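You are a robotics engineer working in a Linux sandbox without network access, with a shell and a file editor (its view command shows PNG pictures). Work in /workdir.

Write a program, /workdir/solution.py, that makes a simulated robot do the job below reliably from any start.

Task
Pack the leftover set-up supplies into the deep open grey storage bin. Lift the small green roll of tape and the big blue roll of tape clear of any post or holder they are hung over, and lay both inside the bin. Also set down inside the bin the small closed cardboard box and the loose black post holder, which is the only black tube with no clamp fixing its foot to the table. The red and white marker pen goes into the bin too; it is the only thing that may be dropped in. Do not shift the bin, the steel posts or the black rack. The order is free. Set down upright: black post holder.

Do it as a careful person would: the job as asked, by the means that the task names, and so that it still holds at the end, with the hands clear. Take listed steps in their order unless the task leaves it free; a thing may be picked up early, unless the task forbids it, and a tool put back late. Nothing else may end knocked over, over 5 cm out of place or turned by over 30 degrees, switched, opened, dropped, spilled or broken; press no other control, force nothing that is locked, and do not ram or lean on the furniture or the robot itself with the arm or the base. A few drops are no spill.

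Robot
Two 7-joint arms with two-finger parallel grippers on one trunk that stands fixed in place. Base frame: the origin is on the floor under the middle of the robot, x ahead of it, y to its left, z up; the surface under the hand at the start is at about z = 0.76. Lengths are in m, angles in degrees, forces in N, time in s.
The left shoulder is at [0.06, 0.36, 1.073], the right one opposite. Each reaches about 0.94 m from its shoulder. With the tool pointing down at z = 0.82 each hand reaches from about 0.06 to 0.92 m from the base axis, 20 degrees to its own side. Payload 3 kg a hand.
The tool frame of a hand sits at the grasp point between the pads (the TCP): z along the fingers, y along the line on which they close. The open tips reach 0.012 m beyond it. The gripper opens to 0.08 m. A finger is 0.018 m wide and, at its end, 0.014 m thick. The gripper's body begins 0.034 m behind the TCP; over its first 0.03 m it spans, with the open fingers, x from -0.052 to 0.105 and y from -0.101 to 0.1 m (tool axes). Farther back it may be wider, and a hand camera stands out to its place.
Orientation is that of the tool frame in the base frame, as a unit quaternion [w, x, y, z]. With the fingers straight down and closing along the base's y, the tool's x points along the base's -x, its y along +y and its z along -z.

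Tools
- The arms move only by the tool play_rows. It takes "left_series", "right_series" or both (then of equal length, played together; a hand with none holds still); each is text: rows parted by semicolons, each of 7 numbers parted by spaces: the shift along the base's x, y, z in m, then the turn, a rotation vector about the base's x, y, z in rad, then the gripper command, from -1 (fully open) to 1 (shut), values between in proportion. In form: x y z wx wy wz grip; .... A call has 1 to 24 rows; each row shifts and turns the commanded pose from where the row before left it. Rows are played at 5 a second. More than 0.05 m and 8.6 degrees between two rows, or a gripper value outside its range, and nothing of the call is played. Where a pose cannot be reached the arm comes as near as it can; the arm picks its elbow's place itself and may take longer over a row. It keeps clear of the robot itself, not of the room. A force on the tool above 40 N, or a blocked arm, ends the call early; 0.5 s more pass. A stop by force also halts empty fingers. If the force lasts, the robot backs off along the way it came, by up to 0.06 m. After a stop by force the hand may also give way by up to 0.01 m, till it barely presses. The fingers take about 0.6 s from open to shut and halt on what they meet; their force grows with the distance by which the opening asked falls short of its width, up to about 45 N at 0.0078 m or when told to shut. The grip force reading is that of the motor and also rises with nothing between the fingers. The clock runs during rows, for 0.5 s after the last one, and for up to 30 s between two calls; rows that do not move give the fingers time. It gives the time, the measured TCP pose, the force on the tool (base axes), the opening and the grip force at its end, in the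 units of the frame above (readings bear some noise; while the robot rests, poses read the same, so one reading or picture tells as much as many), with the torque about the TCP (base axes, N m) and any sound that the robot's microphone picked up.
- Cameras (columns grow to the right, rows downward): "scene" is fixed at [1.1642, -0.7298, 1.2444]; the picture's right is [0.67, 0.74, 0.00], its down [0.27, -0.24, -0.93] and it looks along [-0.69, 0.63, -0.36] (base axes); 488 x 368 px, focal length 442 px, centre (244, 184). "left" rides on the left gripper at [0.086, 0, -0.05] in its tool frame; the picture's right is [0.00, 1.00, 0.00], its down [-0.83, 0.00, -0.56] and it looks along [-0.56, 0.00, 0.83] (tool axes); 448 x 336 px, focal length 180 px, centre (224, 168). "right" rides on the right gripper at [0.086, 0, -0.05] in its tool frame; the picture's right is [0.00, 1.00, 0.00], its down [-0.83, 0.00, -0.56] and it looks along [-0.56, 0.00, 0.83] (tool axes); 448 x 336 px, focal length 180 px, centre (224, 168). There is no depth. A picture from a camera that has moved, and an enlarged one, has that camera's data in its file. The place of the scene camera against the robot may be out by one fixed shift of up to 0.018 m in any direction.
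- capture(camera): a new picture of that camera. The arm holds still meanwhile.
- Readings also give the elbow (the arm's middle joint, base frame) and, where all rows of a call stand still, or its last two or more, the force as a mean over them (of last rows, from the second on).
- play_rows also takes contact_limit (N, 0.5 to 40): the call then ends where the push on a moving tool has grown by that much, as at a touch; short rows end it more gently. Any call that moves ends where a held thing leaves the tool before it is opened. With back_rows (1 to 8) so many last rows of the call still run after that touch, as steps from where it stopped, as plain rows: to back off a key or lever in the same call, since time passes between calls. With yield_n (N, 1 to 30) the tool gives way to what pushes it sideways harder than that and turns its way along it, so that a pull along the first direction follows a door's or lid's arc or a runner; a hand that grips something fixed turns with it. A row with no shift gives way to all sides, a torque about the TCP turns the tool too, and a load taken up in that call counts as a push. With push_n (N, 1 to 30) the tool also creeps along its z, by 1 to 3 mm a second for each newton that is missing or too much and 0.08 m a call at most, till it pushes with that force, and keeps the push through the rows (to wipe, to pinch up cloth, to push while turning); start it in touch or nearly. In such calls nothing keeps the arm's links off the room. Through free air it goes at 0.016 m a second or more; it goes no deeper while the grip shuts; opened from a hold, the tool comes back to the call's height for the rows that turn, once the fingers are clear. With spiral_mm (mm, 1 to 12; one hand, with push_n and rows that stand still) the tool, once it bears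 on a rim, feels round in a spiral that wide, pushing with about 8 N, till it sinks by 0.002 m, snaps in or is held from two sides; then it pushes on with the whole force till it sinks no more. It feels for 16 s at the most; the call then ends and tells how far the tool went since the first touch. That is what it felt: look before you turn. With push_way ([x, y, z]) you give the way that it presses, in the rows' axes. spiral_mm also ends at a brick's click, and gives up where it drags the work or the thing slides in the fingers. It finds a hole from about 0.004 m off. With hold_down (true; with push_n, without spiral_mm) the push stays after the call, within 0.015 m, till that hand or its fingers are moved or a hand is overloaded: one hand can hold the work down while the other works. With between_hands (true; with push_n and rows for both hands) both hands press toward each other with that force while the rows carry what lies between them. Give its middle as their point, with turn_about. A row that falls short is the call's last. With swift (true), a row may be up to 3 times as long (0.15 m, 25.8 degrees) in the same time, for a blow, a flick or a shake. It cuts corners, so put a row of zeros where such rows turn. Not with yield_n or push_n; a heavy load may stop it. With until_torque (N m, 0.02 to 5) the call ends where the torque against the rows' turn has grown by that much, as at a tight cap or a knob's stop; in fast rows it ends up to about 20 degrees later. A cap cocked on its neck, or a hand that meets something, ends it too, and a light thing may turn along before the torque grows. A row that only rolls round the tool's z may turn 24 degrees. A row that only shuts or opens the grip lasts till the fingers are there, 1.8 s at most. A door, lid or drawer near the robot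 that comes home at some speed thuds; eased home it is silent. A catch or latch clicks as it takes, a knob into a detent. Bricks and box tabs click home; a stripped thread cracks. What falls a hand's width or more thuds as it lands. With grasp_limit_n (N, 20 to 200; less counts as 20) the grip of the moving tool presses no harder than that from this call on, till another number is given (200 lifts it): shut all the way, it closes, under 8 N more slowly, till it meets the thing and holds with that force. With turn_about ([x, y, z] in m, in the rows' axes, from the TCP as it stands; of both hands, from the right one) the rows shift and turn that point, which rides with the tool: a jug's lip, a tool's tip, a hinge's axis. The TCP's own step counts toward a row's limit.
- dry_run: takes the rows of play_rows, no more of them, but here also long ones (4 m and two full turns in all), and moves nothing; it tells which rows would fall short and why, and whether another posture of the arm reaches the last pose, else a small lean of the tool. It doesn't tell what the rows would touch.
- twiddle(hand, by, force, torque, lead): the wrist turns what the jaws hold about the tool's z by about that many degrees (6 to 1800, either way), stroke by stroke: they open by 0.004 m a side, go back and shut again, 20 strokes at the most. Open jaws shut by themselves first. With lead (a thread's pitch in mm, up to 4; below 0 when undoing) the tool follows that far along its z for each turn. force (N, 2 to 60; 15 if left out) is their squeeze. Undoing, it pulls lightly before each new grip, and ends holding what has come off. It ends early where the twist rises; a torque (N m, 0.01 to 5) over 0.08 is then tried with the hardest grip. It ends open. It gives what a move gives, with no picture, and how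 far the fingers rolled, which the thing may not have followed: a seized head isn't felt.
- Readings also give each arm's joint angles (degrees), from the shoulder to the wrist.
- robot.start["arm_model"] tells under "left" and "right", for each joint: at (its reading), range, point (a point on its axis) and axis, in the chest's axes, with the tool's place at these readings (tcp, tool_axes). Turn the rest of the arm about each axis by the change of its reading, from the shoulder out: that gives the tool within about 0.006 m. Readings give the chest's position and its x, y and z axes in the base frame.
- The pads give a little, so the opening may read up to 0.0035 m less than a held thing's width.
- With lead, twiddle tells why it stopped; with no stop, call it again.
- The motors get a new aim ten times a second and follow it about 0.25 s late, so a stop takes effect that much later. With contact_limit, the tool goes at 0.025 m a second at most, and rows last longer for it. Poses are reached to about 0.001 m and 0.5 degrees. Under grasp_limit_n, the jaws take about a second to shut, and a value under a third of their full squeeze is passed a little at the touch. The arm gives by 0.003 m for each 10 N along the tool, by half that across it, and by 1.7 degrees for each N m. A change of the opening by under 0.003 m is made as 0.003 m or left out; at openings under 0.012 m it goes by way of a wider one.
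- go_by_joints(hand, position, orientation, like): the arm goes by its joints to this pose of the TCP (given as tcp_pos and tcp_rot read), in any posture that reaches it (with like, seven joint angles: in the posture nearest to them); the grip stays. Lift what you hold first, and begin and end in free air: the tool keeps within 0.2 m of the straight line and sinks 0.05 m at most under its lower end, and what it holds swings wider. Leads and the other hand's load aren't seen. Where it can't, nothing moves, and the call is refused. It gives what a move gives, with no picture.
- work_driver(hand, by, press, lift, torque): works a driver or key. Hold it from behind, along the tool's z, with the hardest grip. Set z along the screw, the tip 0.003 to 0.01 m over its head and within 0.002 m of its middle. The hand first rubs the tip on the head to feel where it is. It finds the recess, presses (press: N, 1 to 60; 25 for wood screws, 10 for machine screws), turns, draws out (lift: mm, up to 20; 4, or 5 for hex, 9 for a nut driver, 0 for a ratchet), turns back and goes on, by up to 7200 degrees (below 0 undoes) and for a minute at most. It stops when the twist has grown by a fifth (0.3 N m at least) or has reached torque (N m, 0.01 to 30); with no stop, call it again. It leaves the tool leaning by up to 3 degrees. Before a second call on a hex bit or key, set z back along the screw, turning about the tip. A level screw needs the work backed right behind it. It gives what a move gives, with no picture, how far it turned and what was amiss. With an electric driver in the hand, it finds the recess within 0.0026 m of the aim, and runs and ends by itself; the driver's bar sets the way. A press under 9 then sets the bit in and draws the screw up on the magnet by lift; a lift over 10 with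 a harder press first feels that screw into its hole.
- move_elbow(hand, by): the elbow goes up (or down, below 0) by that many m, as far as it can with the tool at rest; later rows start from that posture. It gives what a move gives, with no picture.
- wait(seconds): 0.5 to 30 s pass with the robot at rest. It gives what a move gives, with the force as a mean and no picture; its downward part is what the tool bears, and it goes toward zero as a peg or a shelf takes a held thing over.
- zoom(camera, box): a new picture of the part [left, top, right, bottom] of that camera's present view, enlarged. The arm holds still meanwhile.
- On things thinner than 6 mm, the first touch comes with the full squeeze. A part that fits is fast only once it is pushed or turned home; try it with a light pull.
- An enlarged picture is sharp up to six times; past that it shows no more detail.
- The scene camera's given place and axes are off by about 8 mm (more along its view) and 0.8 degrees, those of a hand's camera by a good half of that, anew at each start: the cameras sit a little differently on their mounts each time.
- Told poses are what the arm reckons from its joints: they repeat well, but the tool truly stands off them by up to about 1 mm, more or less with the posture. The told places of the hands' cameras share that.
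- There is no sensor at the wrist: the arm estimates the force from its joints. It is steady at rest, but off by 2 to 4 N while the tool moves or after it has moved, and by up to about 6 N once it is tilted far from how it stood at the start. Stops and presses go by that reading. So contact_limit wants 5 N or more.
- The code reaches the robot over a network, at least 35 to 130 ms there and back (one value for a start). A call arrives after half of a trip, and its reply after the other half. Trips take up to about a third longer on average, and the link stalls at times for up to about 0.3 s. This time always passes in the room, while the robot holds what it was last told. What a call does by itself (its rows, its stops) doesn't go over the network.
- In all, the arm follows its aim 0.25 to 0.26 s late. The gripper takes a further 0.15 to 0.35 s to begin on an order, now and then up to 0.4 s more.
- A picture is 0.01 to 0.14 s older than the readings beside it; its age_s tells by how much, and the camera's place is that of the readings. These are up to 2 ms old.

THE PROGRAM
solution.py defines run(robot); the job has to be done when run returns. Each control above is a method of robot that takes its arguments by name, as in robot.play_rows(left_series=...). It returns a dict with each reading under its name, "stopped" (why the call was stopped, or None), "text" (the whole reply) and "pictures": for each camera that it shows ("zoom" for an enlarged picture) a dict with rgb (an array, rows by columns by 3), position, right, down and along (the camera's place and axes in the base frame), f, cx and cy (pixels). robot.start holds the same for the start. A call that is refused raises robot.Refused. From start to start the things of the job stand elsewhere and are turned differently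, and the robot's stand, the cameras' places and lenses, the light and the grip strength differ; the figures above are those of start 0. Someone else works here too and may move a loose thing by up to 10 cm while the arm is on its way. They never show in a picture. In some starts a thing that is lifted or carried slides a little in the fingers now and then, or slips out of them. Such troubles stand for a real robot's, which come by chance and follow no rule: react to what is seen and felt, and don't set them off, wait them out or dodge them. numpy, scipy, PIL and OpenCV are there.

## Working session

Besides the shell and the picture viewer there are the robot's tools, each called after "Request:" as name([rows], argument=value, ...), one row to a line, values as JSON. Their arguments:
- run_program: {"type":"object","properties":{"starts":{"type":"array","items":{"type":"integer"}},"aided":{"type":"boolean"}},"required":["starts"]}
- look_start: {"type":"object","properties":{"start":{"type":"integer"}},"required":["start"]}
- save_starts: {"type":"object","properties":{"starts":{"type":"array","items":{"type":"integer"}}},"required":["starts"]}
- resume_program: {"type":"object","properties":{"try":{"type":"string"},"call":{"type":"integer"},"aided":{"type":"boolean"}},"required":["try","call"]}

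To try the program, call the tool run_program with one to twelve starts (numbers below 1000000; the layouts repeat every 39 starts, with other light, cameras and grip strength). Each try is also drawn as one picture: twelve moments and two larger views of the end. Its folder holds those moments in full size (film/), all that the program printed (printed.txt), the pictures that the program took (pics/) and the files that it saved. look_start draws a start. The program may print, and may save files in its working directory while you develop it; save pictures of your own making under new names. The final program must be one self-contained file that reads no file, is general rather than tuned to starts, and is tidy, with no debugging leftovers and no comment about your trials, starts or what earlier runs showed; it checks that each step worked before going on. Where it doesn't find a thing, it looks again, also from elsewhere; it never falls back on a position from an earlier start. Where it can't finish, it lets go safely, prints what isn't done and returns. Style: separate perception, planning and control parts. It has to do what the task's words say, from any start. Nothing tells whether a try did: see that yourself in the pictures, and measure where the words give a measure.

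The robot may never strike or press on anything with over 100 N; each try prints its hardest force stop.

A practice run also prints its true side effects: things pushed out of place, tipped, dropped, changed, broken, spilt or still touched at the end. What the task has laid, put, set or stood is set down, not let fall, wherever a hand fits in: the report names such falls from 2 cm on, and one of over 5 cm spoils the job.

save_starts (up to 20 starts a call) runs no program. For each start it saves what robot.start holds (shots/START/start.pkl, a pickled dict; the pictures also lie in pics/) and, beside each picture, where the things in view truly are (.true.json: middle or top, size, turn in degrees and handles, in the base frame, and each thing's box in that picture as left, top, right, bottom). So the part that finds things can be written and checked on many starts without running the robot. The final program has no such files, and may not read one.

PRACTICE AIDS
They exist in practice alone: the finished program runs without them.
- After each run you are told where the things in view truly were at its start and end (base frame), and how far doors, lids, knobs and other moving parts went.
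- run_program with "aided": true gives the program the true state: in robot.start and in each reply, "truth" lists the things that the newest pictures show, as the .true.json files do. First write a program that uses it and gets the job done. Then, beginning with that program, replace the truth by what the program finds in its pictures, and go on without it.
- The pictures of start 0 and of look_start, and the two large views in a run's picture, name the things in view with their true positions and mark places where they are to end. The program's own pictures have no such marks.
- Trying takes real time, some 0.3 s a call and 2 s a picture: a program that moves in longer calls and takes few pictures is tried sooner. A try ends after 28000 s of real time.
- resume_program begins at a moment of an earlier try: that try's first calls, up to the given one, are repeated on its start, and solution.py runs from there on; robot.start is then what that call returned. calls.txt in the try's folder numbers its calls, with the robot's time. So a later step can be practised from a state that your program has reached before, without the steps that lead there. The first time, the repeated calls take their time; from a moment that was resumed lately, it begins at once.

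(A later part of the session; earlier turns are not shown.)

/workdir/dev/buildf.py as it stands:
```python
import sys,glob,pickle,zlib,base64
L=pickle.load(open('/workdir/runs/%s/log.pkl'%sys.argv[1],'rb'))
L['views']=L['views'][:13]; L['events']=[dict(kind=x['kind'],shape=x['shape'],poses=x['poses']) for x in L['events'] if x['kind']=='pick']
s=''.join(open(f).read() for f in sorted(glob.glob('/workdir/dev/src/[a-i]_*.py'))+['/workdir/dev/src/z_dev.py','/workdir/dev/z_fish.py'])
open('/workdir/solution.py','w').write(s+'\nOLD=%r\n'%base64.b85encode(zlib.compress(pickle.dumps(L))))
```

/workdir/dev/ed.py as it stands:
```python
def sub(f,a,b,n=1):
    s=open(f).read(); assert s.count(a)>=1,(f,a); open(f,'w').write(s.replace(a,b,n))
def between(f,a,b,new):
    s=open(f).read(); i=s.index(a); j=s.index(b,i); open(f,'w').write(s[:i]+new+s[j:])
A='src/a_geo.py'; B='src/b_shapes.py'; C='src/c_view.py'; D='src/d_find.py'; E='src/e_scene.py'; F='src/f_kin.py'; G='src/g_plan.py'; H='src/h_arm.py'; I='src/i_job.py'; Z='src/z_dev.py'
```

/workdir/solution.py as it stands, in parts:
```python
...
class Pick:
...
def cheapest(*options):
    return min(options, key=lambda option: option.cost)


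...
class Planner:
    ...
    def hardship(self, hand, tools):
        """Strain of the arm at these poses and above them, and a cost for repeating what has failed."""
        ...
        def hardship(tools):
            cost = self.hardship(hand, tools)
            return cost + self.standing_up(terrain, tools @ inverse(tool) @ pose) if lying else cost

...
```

```bash
cd /workdir/dev; cat src/g_plan.py
```

```text
# ======================================================================================
# Planning: room on the table, grips and places
# ======================================================================================

OPEN = 0.08
RELEASE = 0.009
DRAG_GAP = 0.016
CRUISE = 0.23
ABOVE_ALL = 0.14
CAMERA_AT = np.array([0.086, 0, -0.05])
UNPROVEN_COST = 8
STACKING_COST = 12
REGRIP_COST = 25


class Terrain:
    """Heights within reach of a level origin, in its axes, on a grid of 1 mm."""

    def __init__(self, origin, things, clutter=None, without=None, reach=0.45):
        self.origin, self.reach, self.grown = origin, reach, {}
        axis = np.arange(-round(reach * 1000), round(reach * 1000)) / 1000
        self.heights = np.zeros((len(axis), len(axis)), np.float32)
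        if clutter is not None:
            self.heights.flat = clutter.heights()[cell_of(carry(origin, vec(*grid(axis, axis, 0))))]
        skins = {shape: carry(inverse(origin) @ pose, shape.skin) for shape, pose in things}
        for skin in skins.values():
            footprint = cv2.convexHull(np.int32(np.rint((skin[:, 1::-1] + reach) * 1000)))
            cv2.fillConvexPoly(self.heights, footprint, 0)
            cv2.polylines(self.heights, [footprint], True, 0, 12)
        skins.pop(without, None)
        for skin in skins.values():
            skin = skin[np.abs(skin[:, :2]).max(1) < axis[-1]]
            np.maximum.at(self.heights.ravel(), self.index(skin + reach), np.float32(skin[:, 2]))
        self.heights[self.heights > BIN_FLOOR + 0.001] += 0.0015

    def index(self, points):
        return np.rint(points[..., :2] * 1000).astype(np.int32) @ np.int32([len(self.heights), 1])

    def depths(self, points, spots, margin):
        """How far under the surface each of a body's points lies, with the body over each spot."""
        if margin not in self.grown:
            self.grown[margin] = cv2.dilate(self.heights, disc(margin, 0.001)).ravel()
        cells = self.index(spots + self.reach)[:, None] + self.index(points)
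        return self.grown[margin].take(cells, mode="clip") - np.float32(points[:, 2])

    def lowest(self, points, spots, margin):
        """For each spot, how low a body made of these points can be brought straight down over it."""
        return self.depths(points, spots, margin).max(1)

    def blocks(self, tool, gap, margin):
        """The share of the hand that cannot come straight down with it to this pose."""
        points = carry(inverse(self.origin) @ tool, hand_points(round(gap, 3)))
        return np.mean(self.depths(points, np.zeros((1, 2)), margin) > -0.0005)

    def room(self, spots, height=0.0):
        """Distance from each spot to the nearest thing that is higher than this."""
        return ndimage.distance_transform_edt(self.heights <= height).take(self.index(spots + self.reach)) / 1000


class Surround:
    """What stands around a thing. The clutter's heights are only an upper bound, so reaching a little
    way into them is dear, but not ruled out."""

    def __init__(self, scene, shape):
        self.shape, self.pose = shape, scene.poses[shape]
        origin = frame(self.pose[:3, 3] * (1, 1, 0))
        self.suspected = Terrain(origin, scene.things(), scene.clutter, shape)
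        self.known = Terrain(origin, scene.things(), without=shape)
        self.itself = Terrain(origin, [(shape, self.pose)])

    def crowding(self, tool, gap):
        """Cost of bringing the hand straight down to this pose."""
        blocked = np.array([self.suspected.blocks(tool, gap, margin) for margin in (0.004, 0.007, 0.012, 0.02)])
        if blocked[0] > 0.15 or self.known.blocks(tool, gap, 0.002):
            return np.inf
        return (UNPROVEN_COST + 30 * blocked[0]) * (blocked[0] > 0) + 0.6 * np.count_nonzero(blocked)

    def rubbing(self, shifts):
        """Cost of sliding the thing over the table by each of these shifts."""
        body = carry(frame(self.pose[:3, 3] * UP, self.pose[:3, :3]), self.shape.probes)
        known, suspected = (np.max([terrain.depths(body, part * shifts, 0.002) for part in (0.3, 0.6, 1)], 0) > 0.003
                            for terrain in (self.known, self.suspected))
        return np.where(known.any(1), np.inf, 3 * suspected.any(1) + 200 * suspected.mean(1))


def grips(shape, pose):
    """Tool poses that hold a thing, each with the width between the pads and a cost."""
    level = shape.level(pose)

    def around(direction, position, rotation):
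        return frame(pose[:3, 3], level.T @ turned(heading(direction))) @ frame(position, rotation)

    if shape is GREEN:
        yaw, tilt, roll = grid(np.arange(0, 360, 7.5), [16, 20, 8, 24, 0, 32], [0, -4, 4, -8, 8])
        return around(level[2], (0, 0, 0.01), aim(yaw, tilt, roll)), 0.062, ((tilt - 12) / 16) ** 2 + np.abs(roll) / 2
    if shape is BLUE:
        yaw, side, tilt = grid(np.arange(0, 360, 15), [-1, 1], [14, 22, 4])
        position = turned(yaw)[..., 1] * 0.047 * side[:, None] + 0.012 * UP
        return around(level[2], position, aim(yaw, tilt)), 0.018, np.abs(tilt - 14) / 40
    if shape is MARKER:
        yaw, along, tilt, roll = grid([0, 180], [0, -0.015, 0.015, -0.03, 0.03], [0, 12, 25, 35], [0, -10, 10])
        position = vec(along, 0, 0.005 + tilt / 1e4 * (tilt < 30) + np.abs(roll) / 3300)
        cost = np.abs(along) / 0.02 + tilt / 20 + np.abs(roll) / 6
        return around(pose[:3, 2], position, aim(yaw, tilt, roll)), 0.0166, cost
    if shape is BOX:
        corners = BOX.corners @ (level @ pose[:3, :3]).T
        edge = max((corners[4] - corners[0], corners[2] - corners[0]), key=lambda e: norm(e[:2]))
        half = (corners @ turned(heading(edge))).max(0)
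        yaw, along, tilt = grid([0, 90, 180, 270], [0, -0.012, 0.012, -0.024, 0.024], [14, 4, 22, 32, 42])
        width = 2 * np.where(yaw % 180, half[0], half[1])
        position = turned(yaw)[..., 0] * along[:, None] + (half[2] - 0.006) * UP
        cost = np.where(width < 0.07, np.abs(along) / 0.03 + np.abs(tilt - 14) / 20, np.inf)
        return around(edge, position, aim(yaw, tilt)), width, cost
    if pose[2, 2] < 0.8:
        return fallen_holder_grips(pose)
    yaw, tilt, height = grid([0, 180, 90, 270, -15, 15, 165, 195], [12, 5, 20, 26], [0.016, 0.021, 0.026])
    over_knob = yaw % 180 == 90
    cost = np.abs(wrap(yaw, 90)) / 30 + np.abs(tilt - 12) / 30 + (height - 0.016) / 0.005
    return pose @ frame(vec(0.007 * over_knob, 0, height), aim(yaw, tilt)), np.where(over_knob, 0.039, 0.0244), cost


def fallen_holder_grips(pose):
    """Grips across the tube, across its knob where that lies to one side, and from end to end.
    Only those that lean towards its top can stand it up."""
    flat = frame(pose[:3, 3], HOLDER.level(pose, lying=True).T @ turned(heading(pose[:3, 2])))
    _, knob_aside, knob_up = pose[:3, 0] @ flat[:3, :3]
    yaw, lean, along, above = grid([0, 180], [78, 65, 52, 44, 38, 20, 5, -12, -27, -40],
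                                   [-0.016, -0.005, 0.005, 0.015, 0.024], [0.003, 0.0055, 0.008])
    over_knob = (along > 0.02) & (abs(knob_up) < 0.5)
    position = vec(along, 0.007 * knob_aside * over_knob, above)
    tools = flat @ frame(position, aim(yaw, np.where(yaw == 0, lean, -lean)))
    stands = (lean > 33) & (carry(inverse(pose) @ tools, hand_points(OPEN)[::3])[..., 2].min(1) > -0.028)

    def meets_knob(spins):
        knob = carry(frame(rotation=turned(spins)), KNOB.corners()).reshape(-1, 3)
        x, y, z = np.moveaxis(carry(inverse(tools) @ pose, knob), -1, 0)
        return ((np.abs(x) < 0.01) & (np.abs(y) > 0.012) & (z < 0.013)).any(1) & ~over_knob

    costs = np.where(stands, (78 - lean) / 40, 16) + slant(tools[:, :3, 2]) / 40 + above / 0.004
    costs += 1.5 * meets_knob(np.arange(0, 360, 20)) + 14 * (knob_up < 0.5) * meets_knob(np.array([-15, 0, 15]))
    yaw, tilt, aside = grid([-90, 90], [0, 15, 30, 45, 55, -12, -22, -30], [0, -0.005, 0.005])
    by_ends = flat @ frame(vec(0, aside, 0.004), aim(yaw, tilt))
    costs = np.r_[costs, 21 + np.abs(tilt) / 20 + np.abs(aside) / 0.005]
    return np.r_[tools, by_ends], np.r_[np.where(over_knob, 0.039, 0.0244), np.full(len(by_ends), 0.07)], costs


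def turning_grips(shape, pose):
    """Grips askew across a rod that lies: closing the fingers turns it into line with them."""
    skew, yaw, tilt = grid([-55, -40, -25, 25, 40, 55], [0, 180], [0, 12, 25, 35, 45])
    tools = frame(pose[:3, 3] + 0.008 * UP, aim(heading(pose[:3, 2]) + yaw + skew, tilt))
    skew = np.radians(np.abs(skew))
    return tools, 2 * shape.parts[0].radius / np.cos(skew) + 0.02 * np.tan(skew), 3 * skew + tilt / 30


def fishing_grips(pose, terrain, opening):
    """Tool poses, widths and costs for the holder where it lies across the bin, which is the terrain's origin.
    Only a corner of each fingertip gets down to it there, and the nearer to the tube's axis, the better it holds."""
    pose, play = inverse(terrain.origin) @ pose, opening / 2 - 0.016
    itself = Terrain(np.eye(4), [(HOLDER, pose)])
    along, aside = grid(np.r_[-0.032, np.arange(-0.024, 0.029, 0.004)], np.linspace(-play, play, 5))
    radius, on_axis = np.where(along < -0.029, 0.0152, 0.012), carry(pose, vec(0, 0, along))
    for yaw, tilt, roll in zip(*grid(np.add.outer([0, 180], range(-16, 17, 4)), range(16, 35, 2), range(0, 25, 4))):
        rotation = aim(yaw, tilt, -roll if yaw < 90 else roll)
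        skew, corner = abs(90 - angle(rotation[:, 1], pose[:3, 2])), rotation @ (-0.008, 0, 0.012)
        if skew > 40:
            continue
        hand = hand_points(opening) @ rotation.T - corner
        hand, spots = hand[hand[:, 2] < 0.125], (on_axis + aside[:, None] * rotation[:, 1])[:, :2]
        height, roomy = (terrain.lowest(hand, spots, margin) - 0.001 for margin in (0.002, 0.004))
        height = np.max([height, itself.lowest(hand, spots, 0.002), on_axis[:, 2] - 0.004], 0)
        short = (height - on_axis[:, 2]) / radius
        costs = 16 * (short + 0.35) + 3 * ramp(roomy - height, 0, 0.01) + skew / 6 + np.abs(aside) / 0.006
        costs += np.abs(along) / 0.02 + 6 * (along < -0.029)
        best = np.where(short < 0.7, costs, np.inf).argmin()
        if short[best] < 0.7:
            tool = terrain.origin @ frame(vec(*spots[best], height[best]) - corner, rotation)
            yield tool, 2 * radius[best] * np.sqrt(1 - max(short[best], 0) ** 2), costs[best]


@dataclass
class Pick:
    cost: float = np.inf
    hand: str = None
    tool: np.ndarray = None
    width: float = 0.0
    opening: float = OPEN
    cramped: bool = True


@dataclass
class Look:
    cost: float = np.inf
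    hand: str = None
    tools: list = ()


@dataclass
class Drag:
    cost: float = np.inf
    hand: str = None
    tool: np.ndarray = None
    shift: np.ndarray = None


@dataclass
class Place:
    """Where the tool lets go, where the thing comes to rest, how wide the fingers open,
    and from where on the tool has to feel its way down."""
    cost: float = np.inf
    tool: np.ndarray = None
    rest: np.ndarray = None
    opening: float = OPEN
    over: np.ndarray = None


def cheapest(*options):
    return min(options, key=lambda option: option.cost)


class Placing:
    """Ways to set down a thing that is held as it is, with the tool at the given pose.
    hardship gives a cost for tool poses."""

    LEANS = {HOLDER: ([0], [0]), BOX: ([-6, 0, 6], [-16, -8, 0, 8, 16]), MARKER: ([-12, 0, 12], [0]),
             BLUE: ([-8, 0, 8, 16], [-18, -9, 0, 9, 18]), GREEN: ([-8, 0, 8, 16], [-27, -18, -9, 0, 9, 18, 27])}

    def __init__(self, shape, pose, tool, width, terrain, hardship, lying=False):
        self.shape, self.held, self.terrain, self.hardship = shape, inverse(tool) @ pose, terrain, hardship
        self.level = angles_of(frame(rotation=shape.level(pose, lying) @ tool[:3, :3])) * (0, 1, 1)
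        self.standing = shape is HOLDER and not lying
        under_knob = self.standing and inverse(self.held)[2, 3] < 0.008
        self.opening = OPEN if under_knob else min(width + RELEASE, OPEN)
        self.hand = hand_points(round(self.opening, 3)) - self.held[:3, 3]
        self.body = shape.probes @ self.held[:3, :3].T

    def in_bin(self):
        """The hand fits into the bin only lengthwise; the pen is let go across it."""
        if not -25 < self.level[1] < 60 or abs(self.level[2]) > 45:
            return Place()
        yaws = np.add.outer([0, 180], [-9, 0, 9]).ravel() + 90 * (self.shape is MARKER)
        spots = vec(*grid(np.arange(-0.056, 0.057, 0.004), np.arange(-0.096, 0.097, 0.004)))
        place = self.best(yaws, self.LEANS[self.shape], spots, self.slot)
        for step in (1.0, 0.5) if place.tool is not None else ():
            tool = inverse(self.terrain.origin) @ place.tool
            yaw, tilt, roll = angles_of(tool) - self.level
            leans = [np.unique(np.clip(lean + step * np.array([-4, 0, 4]), min(span), max(span)).round(1))
                     for lean, span in zip((tilt, roll), self.LEANS[self.shape])]
            spots = (tool @ self.held)[:2, 3].round(3) + 0.002 * step * vec(*grid(range(-3, 4), range(-3, 4)))
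            place = cheapest(place, self.best(yaw + step * np.array([-4, 0, 4]), leans, spots, self.slot))
        return place

    def slot(self, spots, body):
        """The tapes lie one within the other at the back, so that holder and box have the front."""
        across, along = np.abs(spots[:, 0]), spots[:, 1]
        if self.shape is HOLDER:
            beside = np.where(spots[:, 0] > 0, across + body[:, 0].min(), across - body[:, 0].max())
            return np.abs(beside - 0.03) / 0.003 + np.abs(along + 0.07) / 0.01
        if self.shape is BOX:
            return np.abs(across - 0.02) / 0.02 + np.abs(along + 0.06) / 0.03
        if self.shape is MARKER:
            return across / 0.03 + np.abs(along - 0.042) / 0.01
        return np.maximum(across - 0.009, 0) / 0.0015 + np.maximum(0.033 - along, 0) / 0.003

    def on_table(self):
        """A roomy place on the table."""
        spots = vec(*grid(np.arange(-0.12, 0.13, 0.02), np.arange(-0.32, 0.33, 0.02)))
        room = self.terrain.room(spots)
        costs = 8 * ramp(room, 0.13, 0.03) + norm(spots) / 0.2
        return self.best(np.arange(0, 360, 20), ([0], [0]), spots[room > 0.03], lambda *_: costs[room > 0.03])

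    def best(self, yaws, leans, spots, wish):
        """The best place with one of these yaws and leans of the hand, on one of these spots."""
        options = [option for yaw in yaws for option in self.options(yaw, leans, spots, wish)]
        tools, rests, costs = map(np.concatenate, zip(*options))
        possible = np.isfinite(costs)
        if not possible.any():
            return Place()
        tools, rests = self.terrain.origin @ tools[possible], self.terrain.origin @ rests[possible]
        costs = costs[possible] + self.hardship(tools)
        best = costs.argmin()
        return cheapest(Place(), Place(costs[best], tools[best], rests[best], self.opening, self.over(tools[best])))

    def over(self, tool):
        """The pose above this one down to which hand and thing have room to spare."""
        points = carry(inverse(self.terrain.origin) @ tool, np.vstack([self.hand, self.body]) + self.held[:3, 3])
        return shifted(tool, UP * (max(self.terrain.lowest(points, np.zeros((1, 2)), 0.008)[0], 0) + 0.015))

    def options(self, yaw, leans, spots, wish):
        """Tool poses, resting poses and costs on the best spots, for each lean."""
        flat, lowest = aim(yaw, *self.level[1:]), self.terrain.lowest
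        height, cost = self.resting(self.body @ flat.T, spots)
        cost = cost + wish(spots, self.body @ flat.T)
        best = np.argsort(cost)[:min(120, np.isfinite(cost).sum())]
        spots, height, cost = spots[best], height[best], cost[best]
        for tilt, roll in zip(*grid(*leans)):
            rotation = aim(*self.level + (yaw, tilt, roll))
            hand = self.hand @ rotation.T
            hand = hand[hand[:, 2] < 0.14]
            touch = lowest(self.body @ rotation.T, spots, 0.002)
            stop = np.maximum(lowest(hand, spots, 0.002) + 0.001, touch)
            tight = ramp(lowest(hand, spots, 0.004) - stop, 0, 0.02)
            yield (frame(vec(*spots.T, stop) - rotation @ self.held[:3, 3], rotation),
                   frame(vec(*spots.T, height), flat @ self.held[:3, :3]),
                   cost + self.fall_cost(stop - height, stop - touch) + tight + (abs(tilt) + abs(roll)) / 40)

    def resting(self, body, spots):
        """Height of the thing's middle at rest on each spot, and a cost for lying on or close to others."""
        height, roomy = self.terrain.lowest(body, spots, 0.002), self.terrain.lowest(body, spots, 0.005)
        raised = height + body[:, 2].min() - BIN_FLOOR
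        if self.shape is MARKER:
            return height, np.where(raised < 0.056, (roomy > height + 0.01) + raised / 0.03, np.inf)
        stacked = np.where((raised < 0.056) & (self.shape is not HOLDER), STACKING_COST + raised / 0.01, np.inf)
        return height, np.where(raised < 0.002, 1.5 * (roomy > height + 0.002), stacked)

    def fall_cost(self, sinking, drop):
        """sinking: how far the thing's middle comes down once let go; drop: how far before it touches."""
        if self.shape is MARKER:
            return sinking / 0.03
        if self.standing:
            return np.where(drop < 0.002, 0, np.inf)
        cost = (np.maximum(sinking, 0) + drop) / 0.01 + np.maximum(sinking - 0.02, 0) / 0.004
        return np.where(sinking < 0.04, cost, np.inf)


class Planner:
    def __init__(self, scene, arms):
        self.scene, self.arms, self.failures = scene, arms, []

    def hardship(self, hand, tools):
        """Strain of the arm at these poses and above them, and a cost for repeating what has failed."""
        arm, above = self.arms[hand], at_height(tools, CRUISE)
        cost = arm.posture(np.stack([tools, above])).strain().max(0)
        steep = np.isfinite(cost) & (np.abs(angles_of(above)[:, 1:]).max(1) > STEEP)
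        if steep.any():
            cost[steep] = np.maximum(cost[steep], arm.posture(arm.stopover(above[steep])).strain())
        differences = (np.abs((tools - failed) * (1, 1, 1, 40)).max((1, 2)) for failed in self.failures)
        return cost + sum(4 * (difference < 0.15) for difference in differences)

    def terrain(self, origin, without, reach=0.45):
        return Terrain(origin, self.scene.things(), self.scene.clutter, without, reach)

    def in_bin(self, hand, shape, pose, tool, width, terrain=None):
        """Where in the bin a hand sets down a thing that it holds."""
        terrain = terrain or self.terrain(self.scene.poses[BIN], shape)
        return Placing(shape, pose, tool, width, terrain, partial(self.hardship, hand)).in_bin()

    def on_table(self, hand, shape, pose, tool, width, lying=False):
        """Where on the table's front part, to that hand's side, it sets the thing down for a new grip."""
        def hardship(tools):
            cost = self.hardship(hand, tools)
            return cost + self.standing_up(terrain, tools @ inverse(tool) @ pose) if lying else cost

        terrain = self.terrain(frame((self.scene.clutter.edge + 0.16, 0.25 * SIDE[hand], 0)), shape, 0.7)
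        return Placing(shape, pose, tool, width, terrain, hardship, lying).on_table()

    def standing_up(self, terrain, poses):
        """For each pose of the lying holder, how hard it is to take it from towards its top."""
        tools = at_height(frame(poses[:, :3, 3] + 0.024 * poses[:, :3, 2], aim(heading(poses[:, :3, 2]), 44)), 0.02)
        costs = np.min([self.hardship(hand, tools) for hand in self.arms], 0)
        for index in np.flatnonzero(np.isfinite(costs)):
            costs[index] += sum(6 * (terrain.blocks(tools[index], 0.06, margin) > 0) for margin in (0.007, 0.012, 0.02))
        return costs

    def picks(self, shape, grips_of):
        """All of some grips that the hands can take."""
        surround = Surround(self.scene, shape)
        tools, widths, costs = grips_of(shape, surround.pose)
        widths = np.broadcast_to(widths, costs.shape)
        costs = {hand: costs + np.abs(angles_of(tools)[:, 2]) / 10 + self.hardship(hand, tools) for hand in self.arms}
        for index in np.flatnonzero(np.isfinite(np.minimum(*costs.values()))):
            tool, width, opening = tools[index], widths[index], min(widths[index] + 0.02, OPEN)
            if not surround.itself.blocks(tool, opening, 0.002):
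                crowding = surround.crowding(tool, opening)
                for hand in self.arms:
                    yield Pick(costs[hand][index] + crowding, hand, tool, width, opening, crowding > UNPROVEN_COST)

    def pick(self, shape):
        """The hand and grip with which a thing is best picked up and then set down in the bin."""
        pose, best, tried = self.scene.poses[shape], Pick(), {}
        terrain = self.terrain(self.scene.poses[BIN], shape)
        for pick in sorted(self.picks(shape, grips), key=lambda option: option.cost):
            if pick.cost + 1 >= best.cost:
                break
            held = inverse(pick.tool) @ pose
            key = pick.hand, *np.rint(held[:3, 3] / 0.002), *np.rint(np.abs(held[:3, 2]) * 20)
            if key not in tried:
                tried[key] = self.in_bin(pick.hand, shape, pose, pick.tool, pick.width, terrain).cost
            pick.cost += min(tried[key], REGRIP_COST)
            best = cheapest(best, pick)
        return self.fish(terrain) if best.hand is None and shape is HOLDER and self.scene.in_bin(shape) else best

    def fish(self, terrain):
        """The hand and grip with which the holder is taken out of the bin after it has toppled there."""
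        best = Pick()
        for opening in (0.038, 0.048, 0.06):
            options = sorted(fishing_grips(self.scene.poses[HOLDER], terrain, opening), key=lambda option: option[2])
            for tool, width, cost in options:
                for hand in self.arms if cost < best.cost else ():
                    best = cheapest(best, Pick(cost + self.hardship(hand, tool[None])[0], hand, tool, width, opening, False))
        return best

    def turn(self, shape):
        """How a rod that lies so that no hand fits across it is turned where it lies."""
        lies = shape in (HOLDER, MARKER) and slant(self.scene.poses[shape][:3, 2]) > 60
        return cheapest(Pick(), *self.picks(shape, turning_grips)) if lies else Pick()

    def drag(self, shape):
        """How the fingertips, pressed on top of a thing that is hemmed in, draw it into the open."""
        surround, best = Surround(self.scene, shape), Drag()
        way, length = grid(np.arange(0, 360, 15), [0.03, 0.05, 0.07, 0.1])
        shifts = turned(way)[..., 0] * length[:, None]
        costs = surround.rubbing(shifts[:, :2]) + length / 0.03
        costs += 20 * ramp(surround.suspected.room(shifts[:, :2], 0.06), 0.13, 0.03)
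        costs[surround.pose[0, 3] + shifts[:, 0] < self.scene.clutter.edge + 0.04] = np.inf
        yaw, tilt = grid(np.arange(0, 360, 15), [0, 10, -10, 20])
        top = carry(surround.pose, shape.corners)[:, 2].max()
        tools = at_height(frame(surround.pose[:3, 3], aim(yaw, tilt)), top + 0.016)
        for index in np.argsort(costs)[:4]:
            ends = shifted(tools, shifts[index])
            crowding = [sum(surround.crowding(pose, DRAG_GAP) for pose in pair) for pair in zip(tools, ends)]
            for hand in self.arms:
                total = np.maximum(self.hardship(hand, tools), self.hardship(hand, ends)) + crowding + np.abs(tilt) / 10
                best = cheapest(best, Drag(costs[index] + total.min(), hand, tools[total.argmin()], shifts[index]))
        return best

    def look(self, hand, point, start):
        """Three tool poses from which the hand's camera sees a point on the table from different sides."""
        yaw, tilt, standoff = grid(np.arange(0, 360, 20), [8, 18, 28], [0.13, 0.08, 0.03, -0.03, -0.1])
        rotation = aim(yaw, tilt)
        position = point - turned(yaw)[..., 0] * standoff[:, None] - rotation @ CAMERA_AT
        tools = frame(vec(position[:, 0], position[:, 1], CRUISE), rotation)
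        posture = self.arms[hand].posture(tools)
        costs = posture.strain() + (0.13 - standoff) / 0.05 + np.abs(tilt - 18) / 40
        chosen, total = [], 0
        for _ in range(3):
            chosen.append(costs.argmin())
            total += costs.min()
            costs = costs + 6 * ramp(np.abs(wrap(yaw - yaw[chosen[-1]])), 115, 40)
        chosen.sort(key=posture.roll.take, reverse=bool(self.arms[hand].posture(start).roll > 0))
        return cheapest(Look(), Look(total, hand, tools[chosen]))
```

```bash
cd /workdir/dev; cat src/h_arm.py; cat z_fish.py; cat src/z_dev.py
```

```text
# ======================================================================================
# Control: one arm and what it holds
# ======================================================================================

PARK = {"left": frame((0.36, 0.36, 0.6), aim(0)), "right": frame((0.36, -0.22, 0.6), aim(0))}


class Setback(Exception):
    """A step did not work out."""


class Arm:
    def __init__(self, robot, hand):
        self.robot, self.hand, self.reading = robot, hand, robot.start
        self.kinematics = Kinematics(robot.start, hand)
        self.opening, self.gripping, self.mounting = OPEN, False, np.zeros(6)

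    @property
    def pose(self):
        rotation = Rotation.from_quat(np.roll(self.reading[self.hand + "_tcp_rot"], -1)).as_matrix()
        return frame(self.reading[self.hand + "_tcp_pos"] - TABLE, rotation)

    @property
    def gap(self):
        return self.reading[self.hand + "_finger_gap"]

    def view(self, reply=None):
        picture = (reply or self.robot.capture(camera=self.hand))["pictures"][self.hand]
        return View(picture, self.pose, self.gap).mount(self.mounting)

    def play(self, steps, **options):
        """Play shifts and turns; tells whether all of them were played."""
        rows = np.c_[steps, np.full(len(steps), np.clip(1 - 2 * self.opening / OPEN, -1, 1))]
        for part in np.array_split(rows, (len(rows) + 23) // 24):
            series = ";".join(" ".join(f"{value:.6f}" for value in row) for row in part)
            self.reading = self.robot.play_rows(**{self.hand + "_series": series}, **options)
            if self.reading["stopped"]:
                return False
        return True

    def steps_to(self, goal, step):
        twist = twist_to(goal, self.pose)
        count = int(max(norm(twist[:3]) / step, np.degrees(norm(twist[3:])) / 6)) + 1
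        return np.tile(twist / count, (count, 1))

    def move(self, goal, step=0.03, **options):
        """Go straight to a pose."""
        if not self.play(self.steps_to(goal, step), **options):
            raise Setback(self.reading["stopped"])

    def feel(self, goal, force=6):
        """Go slowly to a pose and stop at a touch; tells whether there was none."""
        return self.play(self.steps_to(goal, 0.005), contact_limit=force)

    def rise(self):
        """Go straight up, slowly at first, until the hand is above everything on the table."""
        climb = CRUISE - self.pose[2, 3]
        if climb > 0.1:
            self.move(shifted(self.pose, 0.03 * UP), 0.006)
        if climb > 0.005:
            self.move(at_height(self.pose, CRUISE), 0.02)

    def hop(self, goal, joints):
        """Go to a pose close by, in a given posture; tells whether nothing stopped the arm."""
        try:
            self.reading = self.robot.go_by_joints(
                hand=self.hand, position=list(goal[:3, 3] + TABLE), like=list(joints),
                orientation=list(np.roll(Rotation.from_matrix(goal[:3, :3]).as_quat(), 1)))
        except self.robot.Refused:
            self.play(self.steps_to(goal, 0.03))
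        return not self.reading["stopped"]

    def travel(self, goal):
        """Go to a pose above everything on the table. A blocked arm backs out and keeps wider of the pillar."""
        if norm(twist_to(goal, self.pose) * (1, 1, 0, 0.1, 0.1, 0.1)) < 0.015 and self.pose[2, 3] > ABOVE_ALL:
            return self.move(goal)
        self.rise()
        for waypoint in self.kinematics.route(self.pose, goal):
            origin, joints = self.pose, self.reading[self.hand + "_joint angles"]
            if not self.hop(waypoint, self.kinematics.joints(waypoint, joints)):
                setback = Setback(self.reading["stopped"])
                if "blocked" in self.reading["stopped"]:
                    self.kinematics.caution += 0.01
                    self.hop(origin, joints)
                raise setback
        if apart(self.pose, goal) > 0.01:
            raise Setback("the hand fell short")

    def park(self):
        if apart(self.pose, PARK[self.hand]) > 0.02:
            self.travel(PARK[self.hand])

    def open(self, opening):
        if opening != self.opening:
            self.opening, self.gripping = opening, False
            self.play(np.zeros((1, 6)))

    def shut(self, force, opening=0.0):
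        self.opening, self.gripping = opening, True
        self.play(np.zeros((3, 6)), grasp_limit_n=force)

    def holds(self, doubtful=False):
        """Whether something is between the shut fingers; in doubt, once these have had time to close."""
        if not self.gripping:
            return False
        if doubtful or self.reading["stopped"]:
            self.reading = self.robot.wait(seconds=1.5)
        return self.gap > self.opening + 0.008


class Load:
    """A thing between an arm's fingers. held is its pose in the tool's axes, and taken_at
    the tool's pose when it was picked up."""

    def __init__(self, arm, shape, pose):
        self.arm, self.shape, self.taken_at, self.held = arm, shape, arm.pose, inverse(arm.pose) @ pose

    @property
    def pose(self):
        return self.arm.pose @ self.held

    def check(self):
        if not self.arm.holds():
            raise Setback("it has slipped out of the fingers")

    def look(self, view):
        """See how it lies in the hand now; tells whether it could be made out."""
        self.check()
        seen = in_hand(self.shape, view, self.held)
        if seen is not None:
            self.held = seen if apart(seen, self.held) > 0.005 else nudged(self.held, twist_to(seen, self.held) / 2)
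        return seen is not None

    def release(self, opening=None):
        self.arm.open(opening or min(self.arm.gap + RELEASE, OPEN))
        self.arm.rise()

# ---- resume with a holder lying in the bin (dev) ----
import zlib as _zl, base64 as _b64
def _pic(v):
    t=v['told']; return dict(rgb=v['rgb'],position=t[:3,3]+TABLE,right=t[:3,0],down=t[:3,1],along=t[:3,2],f=v['f'],cx=v['c'][0]+.5,cy=v['c'][1]+.5)
def run(robot):
    L=_pk.loads(_zl.decompress(_b64.b85decode(OLD))); ev=L['events']
    e=[x for x in ev if x['kind']=='pick' and x['shape']=='post holder' and abs(x['poses']['post holder'][2,2])<0.5][0]
    spy=_Spy(robot); spy.start={**L['start'],**robot.start}
    job=Job(spy); _JOB.append(job)
    try:
        for h,a in job.arms.items(): a.mounting=L['mount'][h]
        views=[View(_pic(v),v['tool'],v['gap']).mount(L['mount'][v['hand']]) for v in L['views'][:13]]
        job.scene.survey(views); job.place_pillar(job.scene.clutter.edge)
        SH={s.name:s for s in (*SUPPLIES,BIN,POST)}
        job.scene.poses.update({SH[n]:p for n,p in e['poses'].items()}); job.scene.doubts.clear()
        job.busy='left'
        job.pack(HOLDER)
    except Exception: _say(_tb.format_exc()); _bi.print('CRASH',_tb.format_exc()[-400:])
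    open('log.txt','w').write('\n'.join(_LINES)+'\n')
    _pk.dump(dict(views=_VIEWS,events=_LOG,mount=L['mount'],start=L['start']),open('log.pkl','wb'))


# ---- dev logging ----
import pickle as _pk, time as _tm, traceback as _tb, builtins as _bi
_NAMES={'parts bin':BIN,'masking tape':BLUE,'insulating tape':GREEN,'short screw box':BOX,'tall post holder':HOLDER,'marker pen':MARKER}
_Q1=[0]; _LOG=[]; _TRUE={}; _LINES=[]; _VIEWS=[]; _NOW=[0,0]
def _say(*a):
    _LINES.append('[%3d %3.0fs %3.0fc] '%(_NOW[1],_NOW[0],_tm.process_time())+' '.join(str(x) for x in a))
def print(*a):
    _say('PRINT',*a); _bi.print(*a)
class _Spy:
    def __init__(s,r): s.r=r; s.start=r.start; s.Refused=r.Refused
    def __getattr__(s,n):
        def call(**k):
            _NOW[1]+=1
            try: o=getattr(s.r,n)(**k)
            except s.Refused as e: _say('REFUSED',n,e); raise
            _NOW[0]=o.get('time_s',_NOW[0])
            for t in o.get('truth') or []:
                if 'centre' in t and t['name'] in _NAMES: _TRUE[_NAMES[t['name']].name]=t
            if o.get('right_joint angles'): _Q1[0]=max(_Q1[0],o['right_joint angles'][0])
            if o.get('stopped'): _say('STOP',n,o['stopped'][:110],o.get('left_force' if 'left_series' in k or k.get('hand')=='left' else 'right_force'))
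            for w in ('leant','thud','sound'):
                if w in o.get('text',''): i=o['text'].index(w); _say('TEXT',o['text'][max(0,i-20):i+60].replace('\n',' '),o.get('right_joint angles'))
            return o
        return call
def _r(x,n=1): return np.round(np.asarray(x,float),n).tolist()
def _err(shape,pose):
    t=_TRUE.get(shape.name)
    if t is None: return ''
    c=carry(pose,np.array([[0.0055,0,0] if shape is HOLDER else [0,0,0.0625] if shape is BIN else [0,0,0]]))[0]+TABLE
    y=wrap(heading(pose[:3,2 if shape is MARKER else 0])-t['yaw']-90*(shape is HOLDER),180 if shape is BOX else 360)
    return 'err %s %s tilt %.0f/%s'%(_r((c-t['centre'])*1000),'' if shape in(BLUE,GREEN) else 'yaw %.1f'%y,90-slant(pose[:3,2]) if shape is MARKER else slant(pose[:3,2]),t['tilt'])
def _wrap(owner,name,after):
    f=owner[name] if isinstance(owner,dict) else getattr(owner,name)
    def g(*a,**k):
        o=f(*a,**k); after(o,*a,**k); return o
    owner.__setitem__(name,g) if isinstance(owner,dict) else setattr(owner,name,g)
def _view(v,arm,reply=None):
    v.n=len(_VIEWS); _VIEWS.append(dict(hand=arm.hand,rgb=v.rgb.astype(np.uint8),told=v.told,f=v.focal,c=v.centre,tool=v.tool,gap=v.gap,truth=dict(_TRUE),call=_NOW[1]))
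_wrap(Arm,'view',_view)
def _ev(kind,shape,views,**k): _LOG.append(dict(kind=kind,shape=shape.name,views=[v.n for v in views],poses={s.name:p for s,p in _JOB[0].scene.poses.items()},**k))
_wrap(Finder,'search',lambda o,f,s,*a:_say('   search',s.name,'%.2f'%o.match,_r(o.pose[:3,3],3),_err(s,o.pose)))
_wrap(Scene,'seek',lambda o,sc,s,views,around:(_say('   SEEK',s.name,[v.n for v in views],'%.2f'%o.match,_r(o.pose[:3,3],3),_err(s,o.pose)),_ev('seek',s,views,found=o.pose,match=o.match,around=around)))
_wrap(Scene,'confirm',lambda o,sc,s,views:(_say('   confirm',s.name,[v.n for v in views],'%.2f'%o.match,_err(s,o.pose)),_ev('confirm',s,views,found=o.pose,match=o.match)))
_M=[0,0]
_wrap(Finder,'hunt',lambda o,*a:_M.__setitem__(slice(0,2),[o.match,_M[0]]))
_wrap(Scene,'settle',lambda o,sc,s,views,*a:(_say('SETTLED',s.name,[v.n for v in views],'%.2f'%_M[0],_r((inverse(sc.poses[BIN])@sc.poses[s])[:3,3],3),_err(s,sc.poses[s]),'doubts',[d.name for d in sc.doubts]),_ev('settled',s,views)))
_G=globals()
def _ih(o,s,v,held):
    if o is None: _say('   in_hand',s.name,v.n,'NONE %.2f/%.2f'%(_M[1],_M[0]),'gap',v.gap)
    else: _say('   in_hand',s.name,v.n,'%.2f/%.2f'%(_M[1],_M[0]),'moved',_r((o-held)[:3,3]*1000),_r(np.degrees(twist_to(o,held)[3:]),0),'gap',v.gap,_err(s,v.tool@o))
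    _ev('in_hand',s,[v],held=held,found=o,match=_M[0])
_wrap(_G,'in_hand',_ih)
_wrap(Planner,'pick',lambda o,p,s:(_say('PICK',s.name,o.hand,'%.1f'%o.cost,'cramped' if o.cramped else '',*(() if o.hand is None else (_r(o.tool[:3,3],3),_r(angles_of(o.tool),0),'w %.4f op %.3f'%(o.width,o.opening)))),_ev('pick',s,[],clutter=p.scene.clutter.heights().astype(np.float16))))
_wrap(Planner,'turn',lambda o,p,s:_say('TURN',s.name,o.hand,'%.1f'%o.cost,o.cramped,*(() if o.hand is None else (_r(o.tool[:3,3],3),_r(angles_of(o.tool),0)))))
_wrap(Planner,'drag',lambda o,p,s:_say('DRAG',s.name,o.hand,'%.1f'%o.cost,*(() if o.hand is None else (_r(o.tool[:3,3],3),_r(angles_of(o.tool),0),_r(o.shift,3)))))
_sd=Job.set_down
def _set_down(job,load,choose,lying=False):
    def ch(*P):
        o=choose(*P); B=inverse(job.scene.poses[BIN])
        _say('PLACE'+' lying'*lying+' table'*isinstance(choose,partial),load.shape.name,'%.1f'%o.cost,*(() if o.tool is None else ('tool',_r((B@o.tool)[:3,3],3),_r(angles_of(B@o.tool),0),'rest',_r((B@o.rest)[:3,3],3),'fall %.0f'%(1000*(o.tool@load.held-o.rest)[2,3]),'over %.0f'%(1000*(o.over-o.tool)[2,3]))))
        _ev('place',load.shape,[],held=load.held,tool=load.arm.pose,gap=load.arm.gap,hand=load.arm.hand,place=o.tool)
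        return o
    return _sd(job,load,ch,lying)
Job.set_down=_set_down
def _feel(o,arm,goal,*a):
    if not o: _say('   TOUCH off',_r((arm.pose-goal)[:3,3]*1000),'F',arm.reading[arm.hand+'_force'],'gap',arm.gap)
_wrap(Arm,'feel',_feel)
_wrap(Arm,'shut',lambda o,arm,*f:_say('   shut',arm.gap,arm.reading[arm.hand+'_gripper_force']))
_JOB=[]
def run(robot):
    _JOB.append(Job(_Spy(robot)))
    try: _JOB[0].run()
    except Exception: _say(_tb.format_exc()); _bi.print('CRASH',_tb.format_exc()[-400:])
    _say('end q1max',_Q1[0])
    open('log.txt','w').write('\n'.join(_LINES)+'\n')
    _pk.dump(dict(views=_VIEWS,events=_LOG,mount={h:a.mounting for h,a in _JOB[0].arms.items()},start={k:v for k,v in robot.start.items() if k not in('pictures','truth')}),open('log.pkl','wb'))
```

```bash
cd /workdir/dev; python - <<'E'
from ed import *
sub(G,"""            for tool, width, cost in options:
                for hand in self.arms if cost < best.cost else ():
                    best = cheapest(best, Pick(cost + self.hardship(hand, tool[None])[0], hand, tool, width, opening, False))
""","""            for tool, width, cost in options:
                for hand in self.arms if cost < best.cost else ():
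                    total = cost + self.hardship(hand, tool[None])[0]
                    best = cheapest(best, Pick(total, hand, tool, width, opening, cramped=False))
""")
E
awk 'length>120{print FILENAME": "FNR}' src/[a-i]_*.py; python buildf.py 028_start192; ls -la ../solution.py
```

```text
-rw-r--r-- 1 agent agent 5345580 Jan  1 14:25 ../solution.py
```

Request:
resume_program(try="028_start192", call=267, aided=true)

```text
start 192: the program ran to its end; ended at 1799 s after 337 calls; force stops 0; side effects: deck holder tipped; deck holder on the floor; deck holder was dropped, not set down; parts bin was dropped, not set down; picture: runs/048_start192/film.png
truly, at the start (base frame, m): masking tape middle [0.52, 0.133, 0.772], turned -90.0 degrees; parts bin top [0.469, -0.043, 0.764], turned -91.0 degrees; short screw box middle [0.56, -0.277, 0.785], turned -28.0 degrees; insulating tape middle [0.66, 0.335, 0.784], turned -90.0 degrees; tall post holder middle [0.515, 0.15, 0.795], turned -90.0 degrees; marker pen middle [0.584, 0.513, 0.769], turned 95.0 degrees; parts bin middle [0.469, -0.043, 0.822], turned -91.0 degrees; waveplate lever middle [0.714, -0.079, 0.854], turned to -0.0 degrees (shut 0.0, open 46.0); filter wheel middle [0.734, -0.268, 0.845], turned to 0.0 degrees (shut 0.0, open 270.0); upper mirror knob middle [0.667, 0.118, 0.862], turned to 0.0 degrees (shut 0.0, open 120.0); cured mirror middle [0.633, -0.05, 0.768], turned -98.0 degrees; beam shutter middle [0.71, -0.342, 0.865], slid to 0.0 (shut 0.0, open 0.025); hex key middle [0.635, -0.19, 0.762], turned -90.0 degrees; lower mirror knob middle [0.691, 0.142, 0.828], turned to 0.0 degrees (shut 0.0, open 120.0); long optical post middle [0.66, 0.329, 0.803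], turned -90.0 degrees; beam block on its post middle [0.87, -0.26, 0.825], turned 0.0 degrees
truly, at the end (base frame, m): masking tape middle [0.52, 0.133, 0.772], turned -90.0 degrees; short screw box middle [0.56, -0.277, 0.785], turned -28.0 degrees; insulating tape middle [0.666, 0.132, 0.769], turned -97.0 degrees; marker pen middle [0.584, 0.513, 0.769], turned 95.0 degrees; parts bin middle [0.474, -0.042, 0.823], turned -89.0 degrees
truly, parts that move: waveplate lever turns from 0 (shut) to 46 (open) degrees: -0 at the start, -0 to -0 on the way, -0 at the end; filter wheel turns from 0 (shut) to 270 (open) degrees: 0 at the start, 0 to 0 on the way, 0 at the end; upper mirror knob turns from 0 (shut) to 120 (open) degrees: 0 at the start, -5.8 to 0 on the way, -5.8 at the end; beam shutter slides from 0 (shut) to 25 (open) mm: 0 at the start, 0 to 0 on the way, 0 at the end; lower mirror knob turns from 0 (shut) to 120 (open) degrees: 0 at the start, 0 to 0 on the way, 0 at the end; pump button slides from 0 (shut) to 4 (open) mm: -0 at the start, -0 to -0 on the way, -0 at the end; pump line valve knob turns from 0 (shut) to 90 (open) degrees: 0 at the start, 0 to 0 on the way, 0 at the end; laser key switch turns from 0 (shut) to 90 (open) degrees: 0 at the start, 0 to 0 on the way, 0 at the end
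post holder: the fingers did not close on it
post holder: the fingers did not close on it
post holder: it has slipped out of the fingers
post holder: it cannot be set down there as it is held
post holder: it cannot be set down there as it is held
post holder: stopped (left hand): the held thing left the tool; the commanded pose is now the measured one
post holder: the hand met something on its way down
```

```bash
cd /workdir; grep -v "search\|confirm\|PRINT\|as was asked" runs/048_start192/log.txt | cut -c1-190
```

```text
[ 12 641s  55c]    SEEK post holder [0, 1, 2] 0.99 [0.389, -0.037, 0.019] err [0.1, -1.6, 1.3] yaw -95.7 tilt 89/92
[ 12 641s  59c] PICK post holder left 18.2  [0.398, -0.01, 0.036] [-83.0, 26.0, -20.0] w 0.0216 op 0.048
[ 20 686s  59c]    shut 0.0 32.8
[ 32 703s  96c]    SEEK post holder [3, 4, 5] 1.03 [0.372, -0.044, 0.018] err [0.1, -1.8, 0.9] yaw -96.5 tilt 89/92
[ 32 703s 100c] PICK post holder left 21.9  [0.369, -0.016, 0.04] [-86.0, 16.0, -8.0] w 0.0173 op 0.060
[ 40 753s 100c]    shut 0.0429 42.9
[ 52 769s 139c]    SEEK post holder [6, 7, 8] 0.96 [0.375, -0.044, 0.019] err [0.2, -1.5, 1.5] yaw -95.3 tilt 90/92
[ 52 769s 143c] PICK post holder left 18.7  [0.369, -0.019, 0.04] [-90.0, 16.0, -8.0] w 0.0190 op 0.060
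[ 60 818s 143c]    shut 0.0265 43.1
[ 67 829s 143c] TEXT , 0.0, 1.0]] heard: thud [31.3, -33.1, -3.7, 107.2, -2.1, 106.1, 27.5]
[ 76 840s 178c]    SEEK post holder [10, 11, 12] 1.05 [0.437, -0.045, 0.018] err [-0.1, -1.1, -0.0] yaw -179.7 tilt 86/93
[ 84 879s 185c] PICK post holder left 13.9  [0.433, -0.017, 0.036] [-73.0, 18.0, -8.0] w 0.0233 op 0.060
[ 91 899s 185c]    shut 0.027 42.7
[ 96 907s 186c]    in_hand post holder 16 1.01/1.09 moved [-2.0, 3.9, 0.2] [-4.0, -4.0, 4.0] gap 0.0262 err [-0.5, -2.8, -3.0] yaw 74.7 tilt 87/88
[ 96 907s 186c] PLACE post holder inf
[ 97 910s 187c] PLACE table post holder inf
[ 98 913s 188c] PLACE lying table post holder 0.4 tool [-0.355, -0.025, 0.037] [89.0, 21.0, -9.0] rest [-0.354, 0.003, 0.015] fall 0 over 15
[100 916s 188c] STOP go_by_joints stopped (left hand): the held thing left the tool; the commanded pose is now the measured one [0.2, 2.6, -0.6]
[100 916s 188c] TEXT .0022, 1.0]] heard: thud, thud stopped (left hand): the held thing left the tool [31.3, -33.1, -3.6, 107.2, -2.0, 106.1, 27.5]
[101 918s 188c] TEXT , 0.0, 1.0]] heard: thud [31.2, -33.1, -3.7, 107.2, -2.1, 106.1, 27.4]
[113 935s 223c]    SEEK post holder [17, 18, 19] 0.77 [0.363, 0.067, 0.048] err [135.7, -289.8, 800.7] yaw 148.2 tilt 71/92
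[121 976s 257c]    SEEK post holder [20, 21, 22] 0.85 [0.422, 0.002, 0.047] err [194.1, -347.8, 795.6] yaw -46.4 tilt 59/92
[134 1023s 294c]    SEEK post holder [23, 24, 25] 0.63 [0.34, 0.341, 0.014] err [107.0, -14.5, 765.1] yaw 49.4 tilt 87/92
[142 1062s 334c]    SEEK post holder [26, 27, 28] 0.80 [0.576, -0.017, 0.019] err [342.6, -373.5, 767.8] yaw 61.7 tilt 88/92
[151 1105s 375c]    SEEK post holder [29, 30, 31] 0.55 [0.655, 0.308, 0.014] err [432.2, -47.6, 760.7] yaw -135.0 tilt 87/92
[162 1150s 409c]    SEEK post holder [32, 33, 34] 0.78 [0.572, -0.005, 0.048] err [348.9, -359.3, 796.2] yaw -123.2 tilt 8/92
[176 1199s 449c]    SEEK post holder [35, 36, 37] 0.69 [0.595, -0.085, 0.083] err [365.0, -434.7, 829.0] yaw -23.6 tilt 59/92
[188 1241s 488c]    SEEK post holder [38, 39, 40] 0.81 [0.343, -0.56, 0.066] err [112.4, -910.9, 813.7] yaw -8.9 tilt 4/92
[197 1283s 527c]    SEEK post holder [41, 42, 43] 0.56 [0.714, -0.401, 0.053] err [481.3, -754.8, 799.2] yaw 36.7 tilt 45/92
[207 1328s 564c]    SEEK post holder [44, 45, 46] 1.12 [0.6, -0.047, 0.033] err [373.9, -399.1, 776.8] yaw -77.8 tilt 62/92
[207 1328s 564c] PICK post holder left 53.1 cramped [0.603, -0.047, 0.038] [0.0, 12.0, 0.0] w 0.0244 op 0.044
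[207 1328s 565c] TURN post holder None inf True
[215 1371s 565c]    TOUCH off [0.3, -0.6, 62.8] F [0.7, -0.3, 1.6] gap 0.0448
[226 1384s 605c]    SEEK post holder [48, 49, 50] 0.71 [0.578, -0.258, 0.028] err [352.1, -614.5, 780.7] yaw -161.5 tilt 64/92
[233 1422s 643c]    SEEK post holder [51, 52, 53] 0.80 [0.535, 0.023, 0.033] err [307.2, -336.9, 783.4] yaw 141.5 tilt 89/92
[246 1469s 692c]    SEEK post holder [54, 55, 56] 0.65 [0.592, -0.034, 0.046] err [358.8, -389.4, 796.3] yaw 46.5 tilt 87/92
[256 1514s 735c]    SEEK post holder [57, 58, 59] 0.86 [0.418, -0.003, 0.04] err [190.3, -352.5, 788.4] yaw -49.5 tilt 59/92
[265 1556s 777c]    SEEK post holder [60, 61, 62] 0.82 [0.567, -0.021, 0.064] err [337.4, -379.4, 816.0] yaw 111.7 tilt 62/92
[277 1605s 824c]    SEEK post holder [63, 64, 65] 0.55 [0.655, 0.308, 0.014] err [432.1, -47.7, 760.7] yaw -135.7 tilt 87/92
[290 1654s 867c]    SEEK post holder [66, 67, 68] 0.57 [0.717, -0.402, 0.06] err [488.9, -760.7, 812.3] yaw 135.1 tilt 45/92
[302 1702s 908c]    SEEK post holder [69, 70, 71] 0.76 [0.34, 0.226, 0.035] err [112.7, -134.2, 783.3] yaw 139.4 tilt 7/92
[321 1753s 950c]    SEEK post holder [72, 73, 74] 0.91 [0.339, -0.56, 0.038] err [112.8, -920.2, 785.7] yaw 160.5 tilt 3/92
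[337 1799s 989c]    SEEK post holder [75, 76, 77] 0.80 [0.344, -0.736, 0.057] err [110.4, -1091.6, 806.3] yaw 51.2 tilt 70/92
[337 1799s 989c] PICK post holder None inf cramped
[337 1799s 989c] TURN post holder None inf True
```

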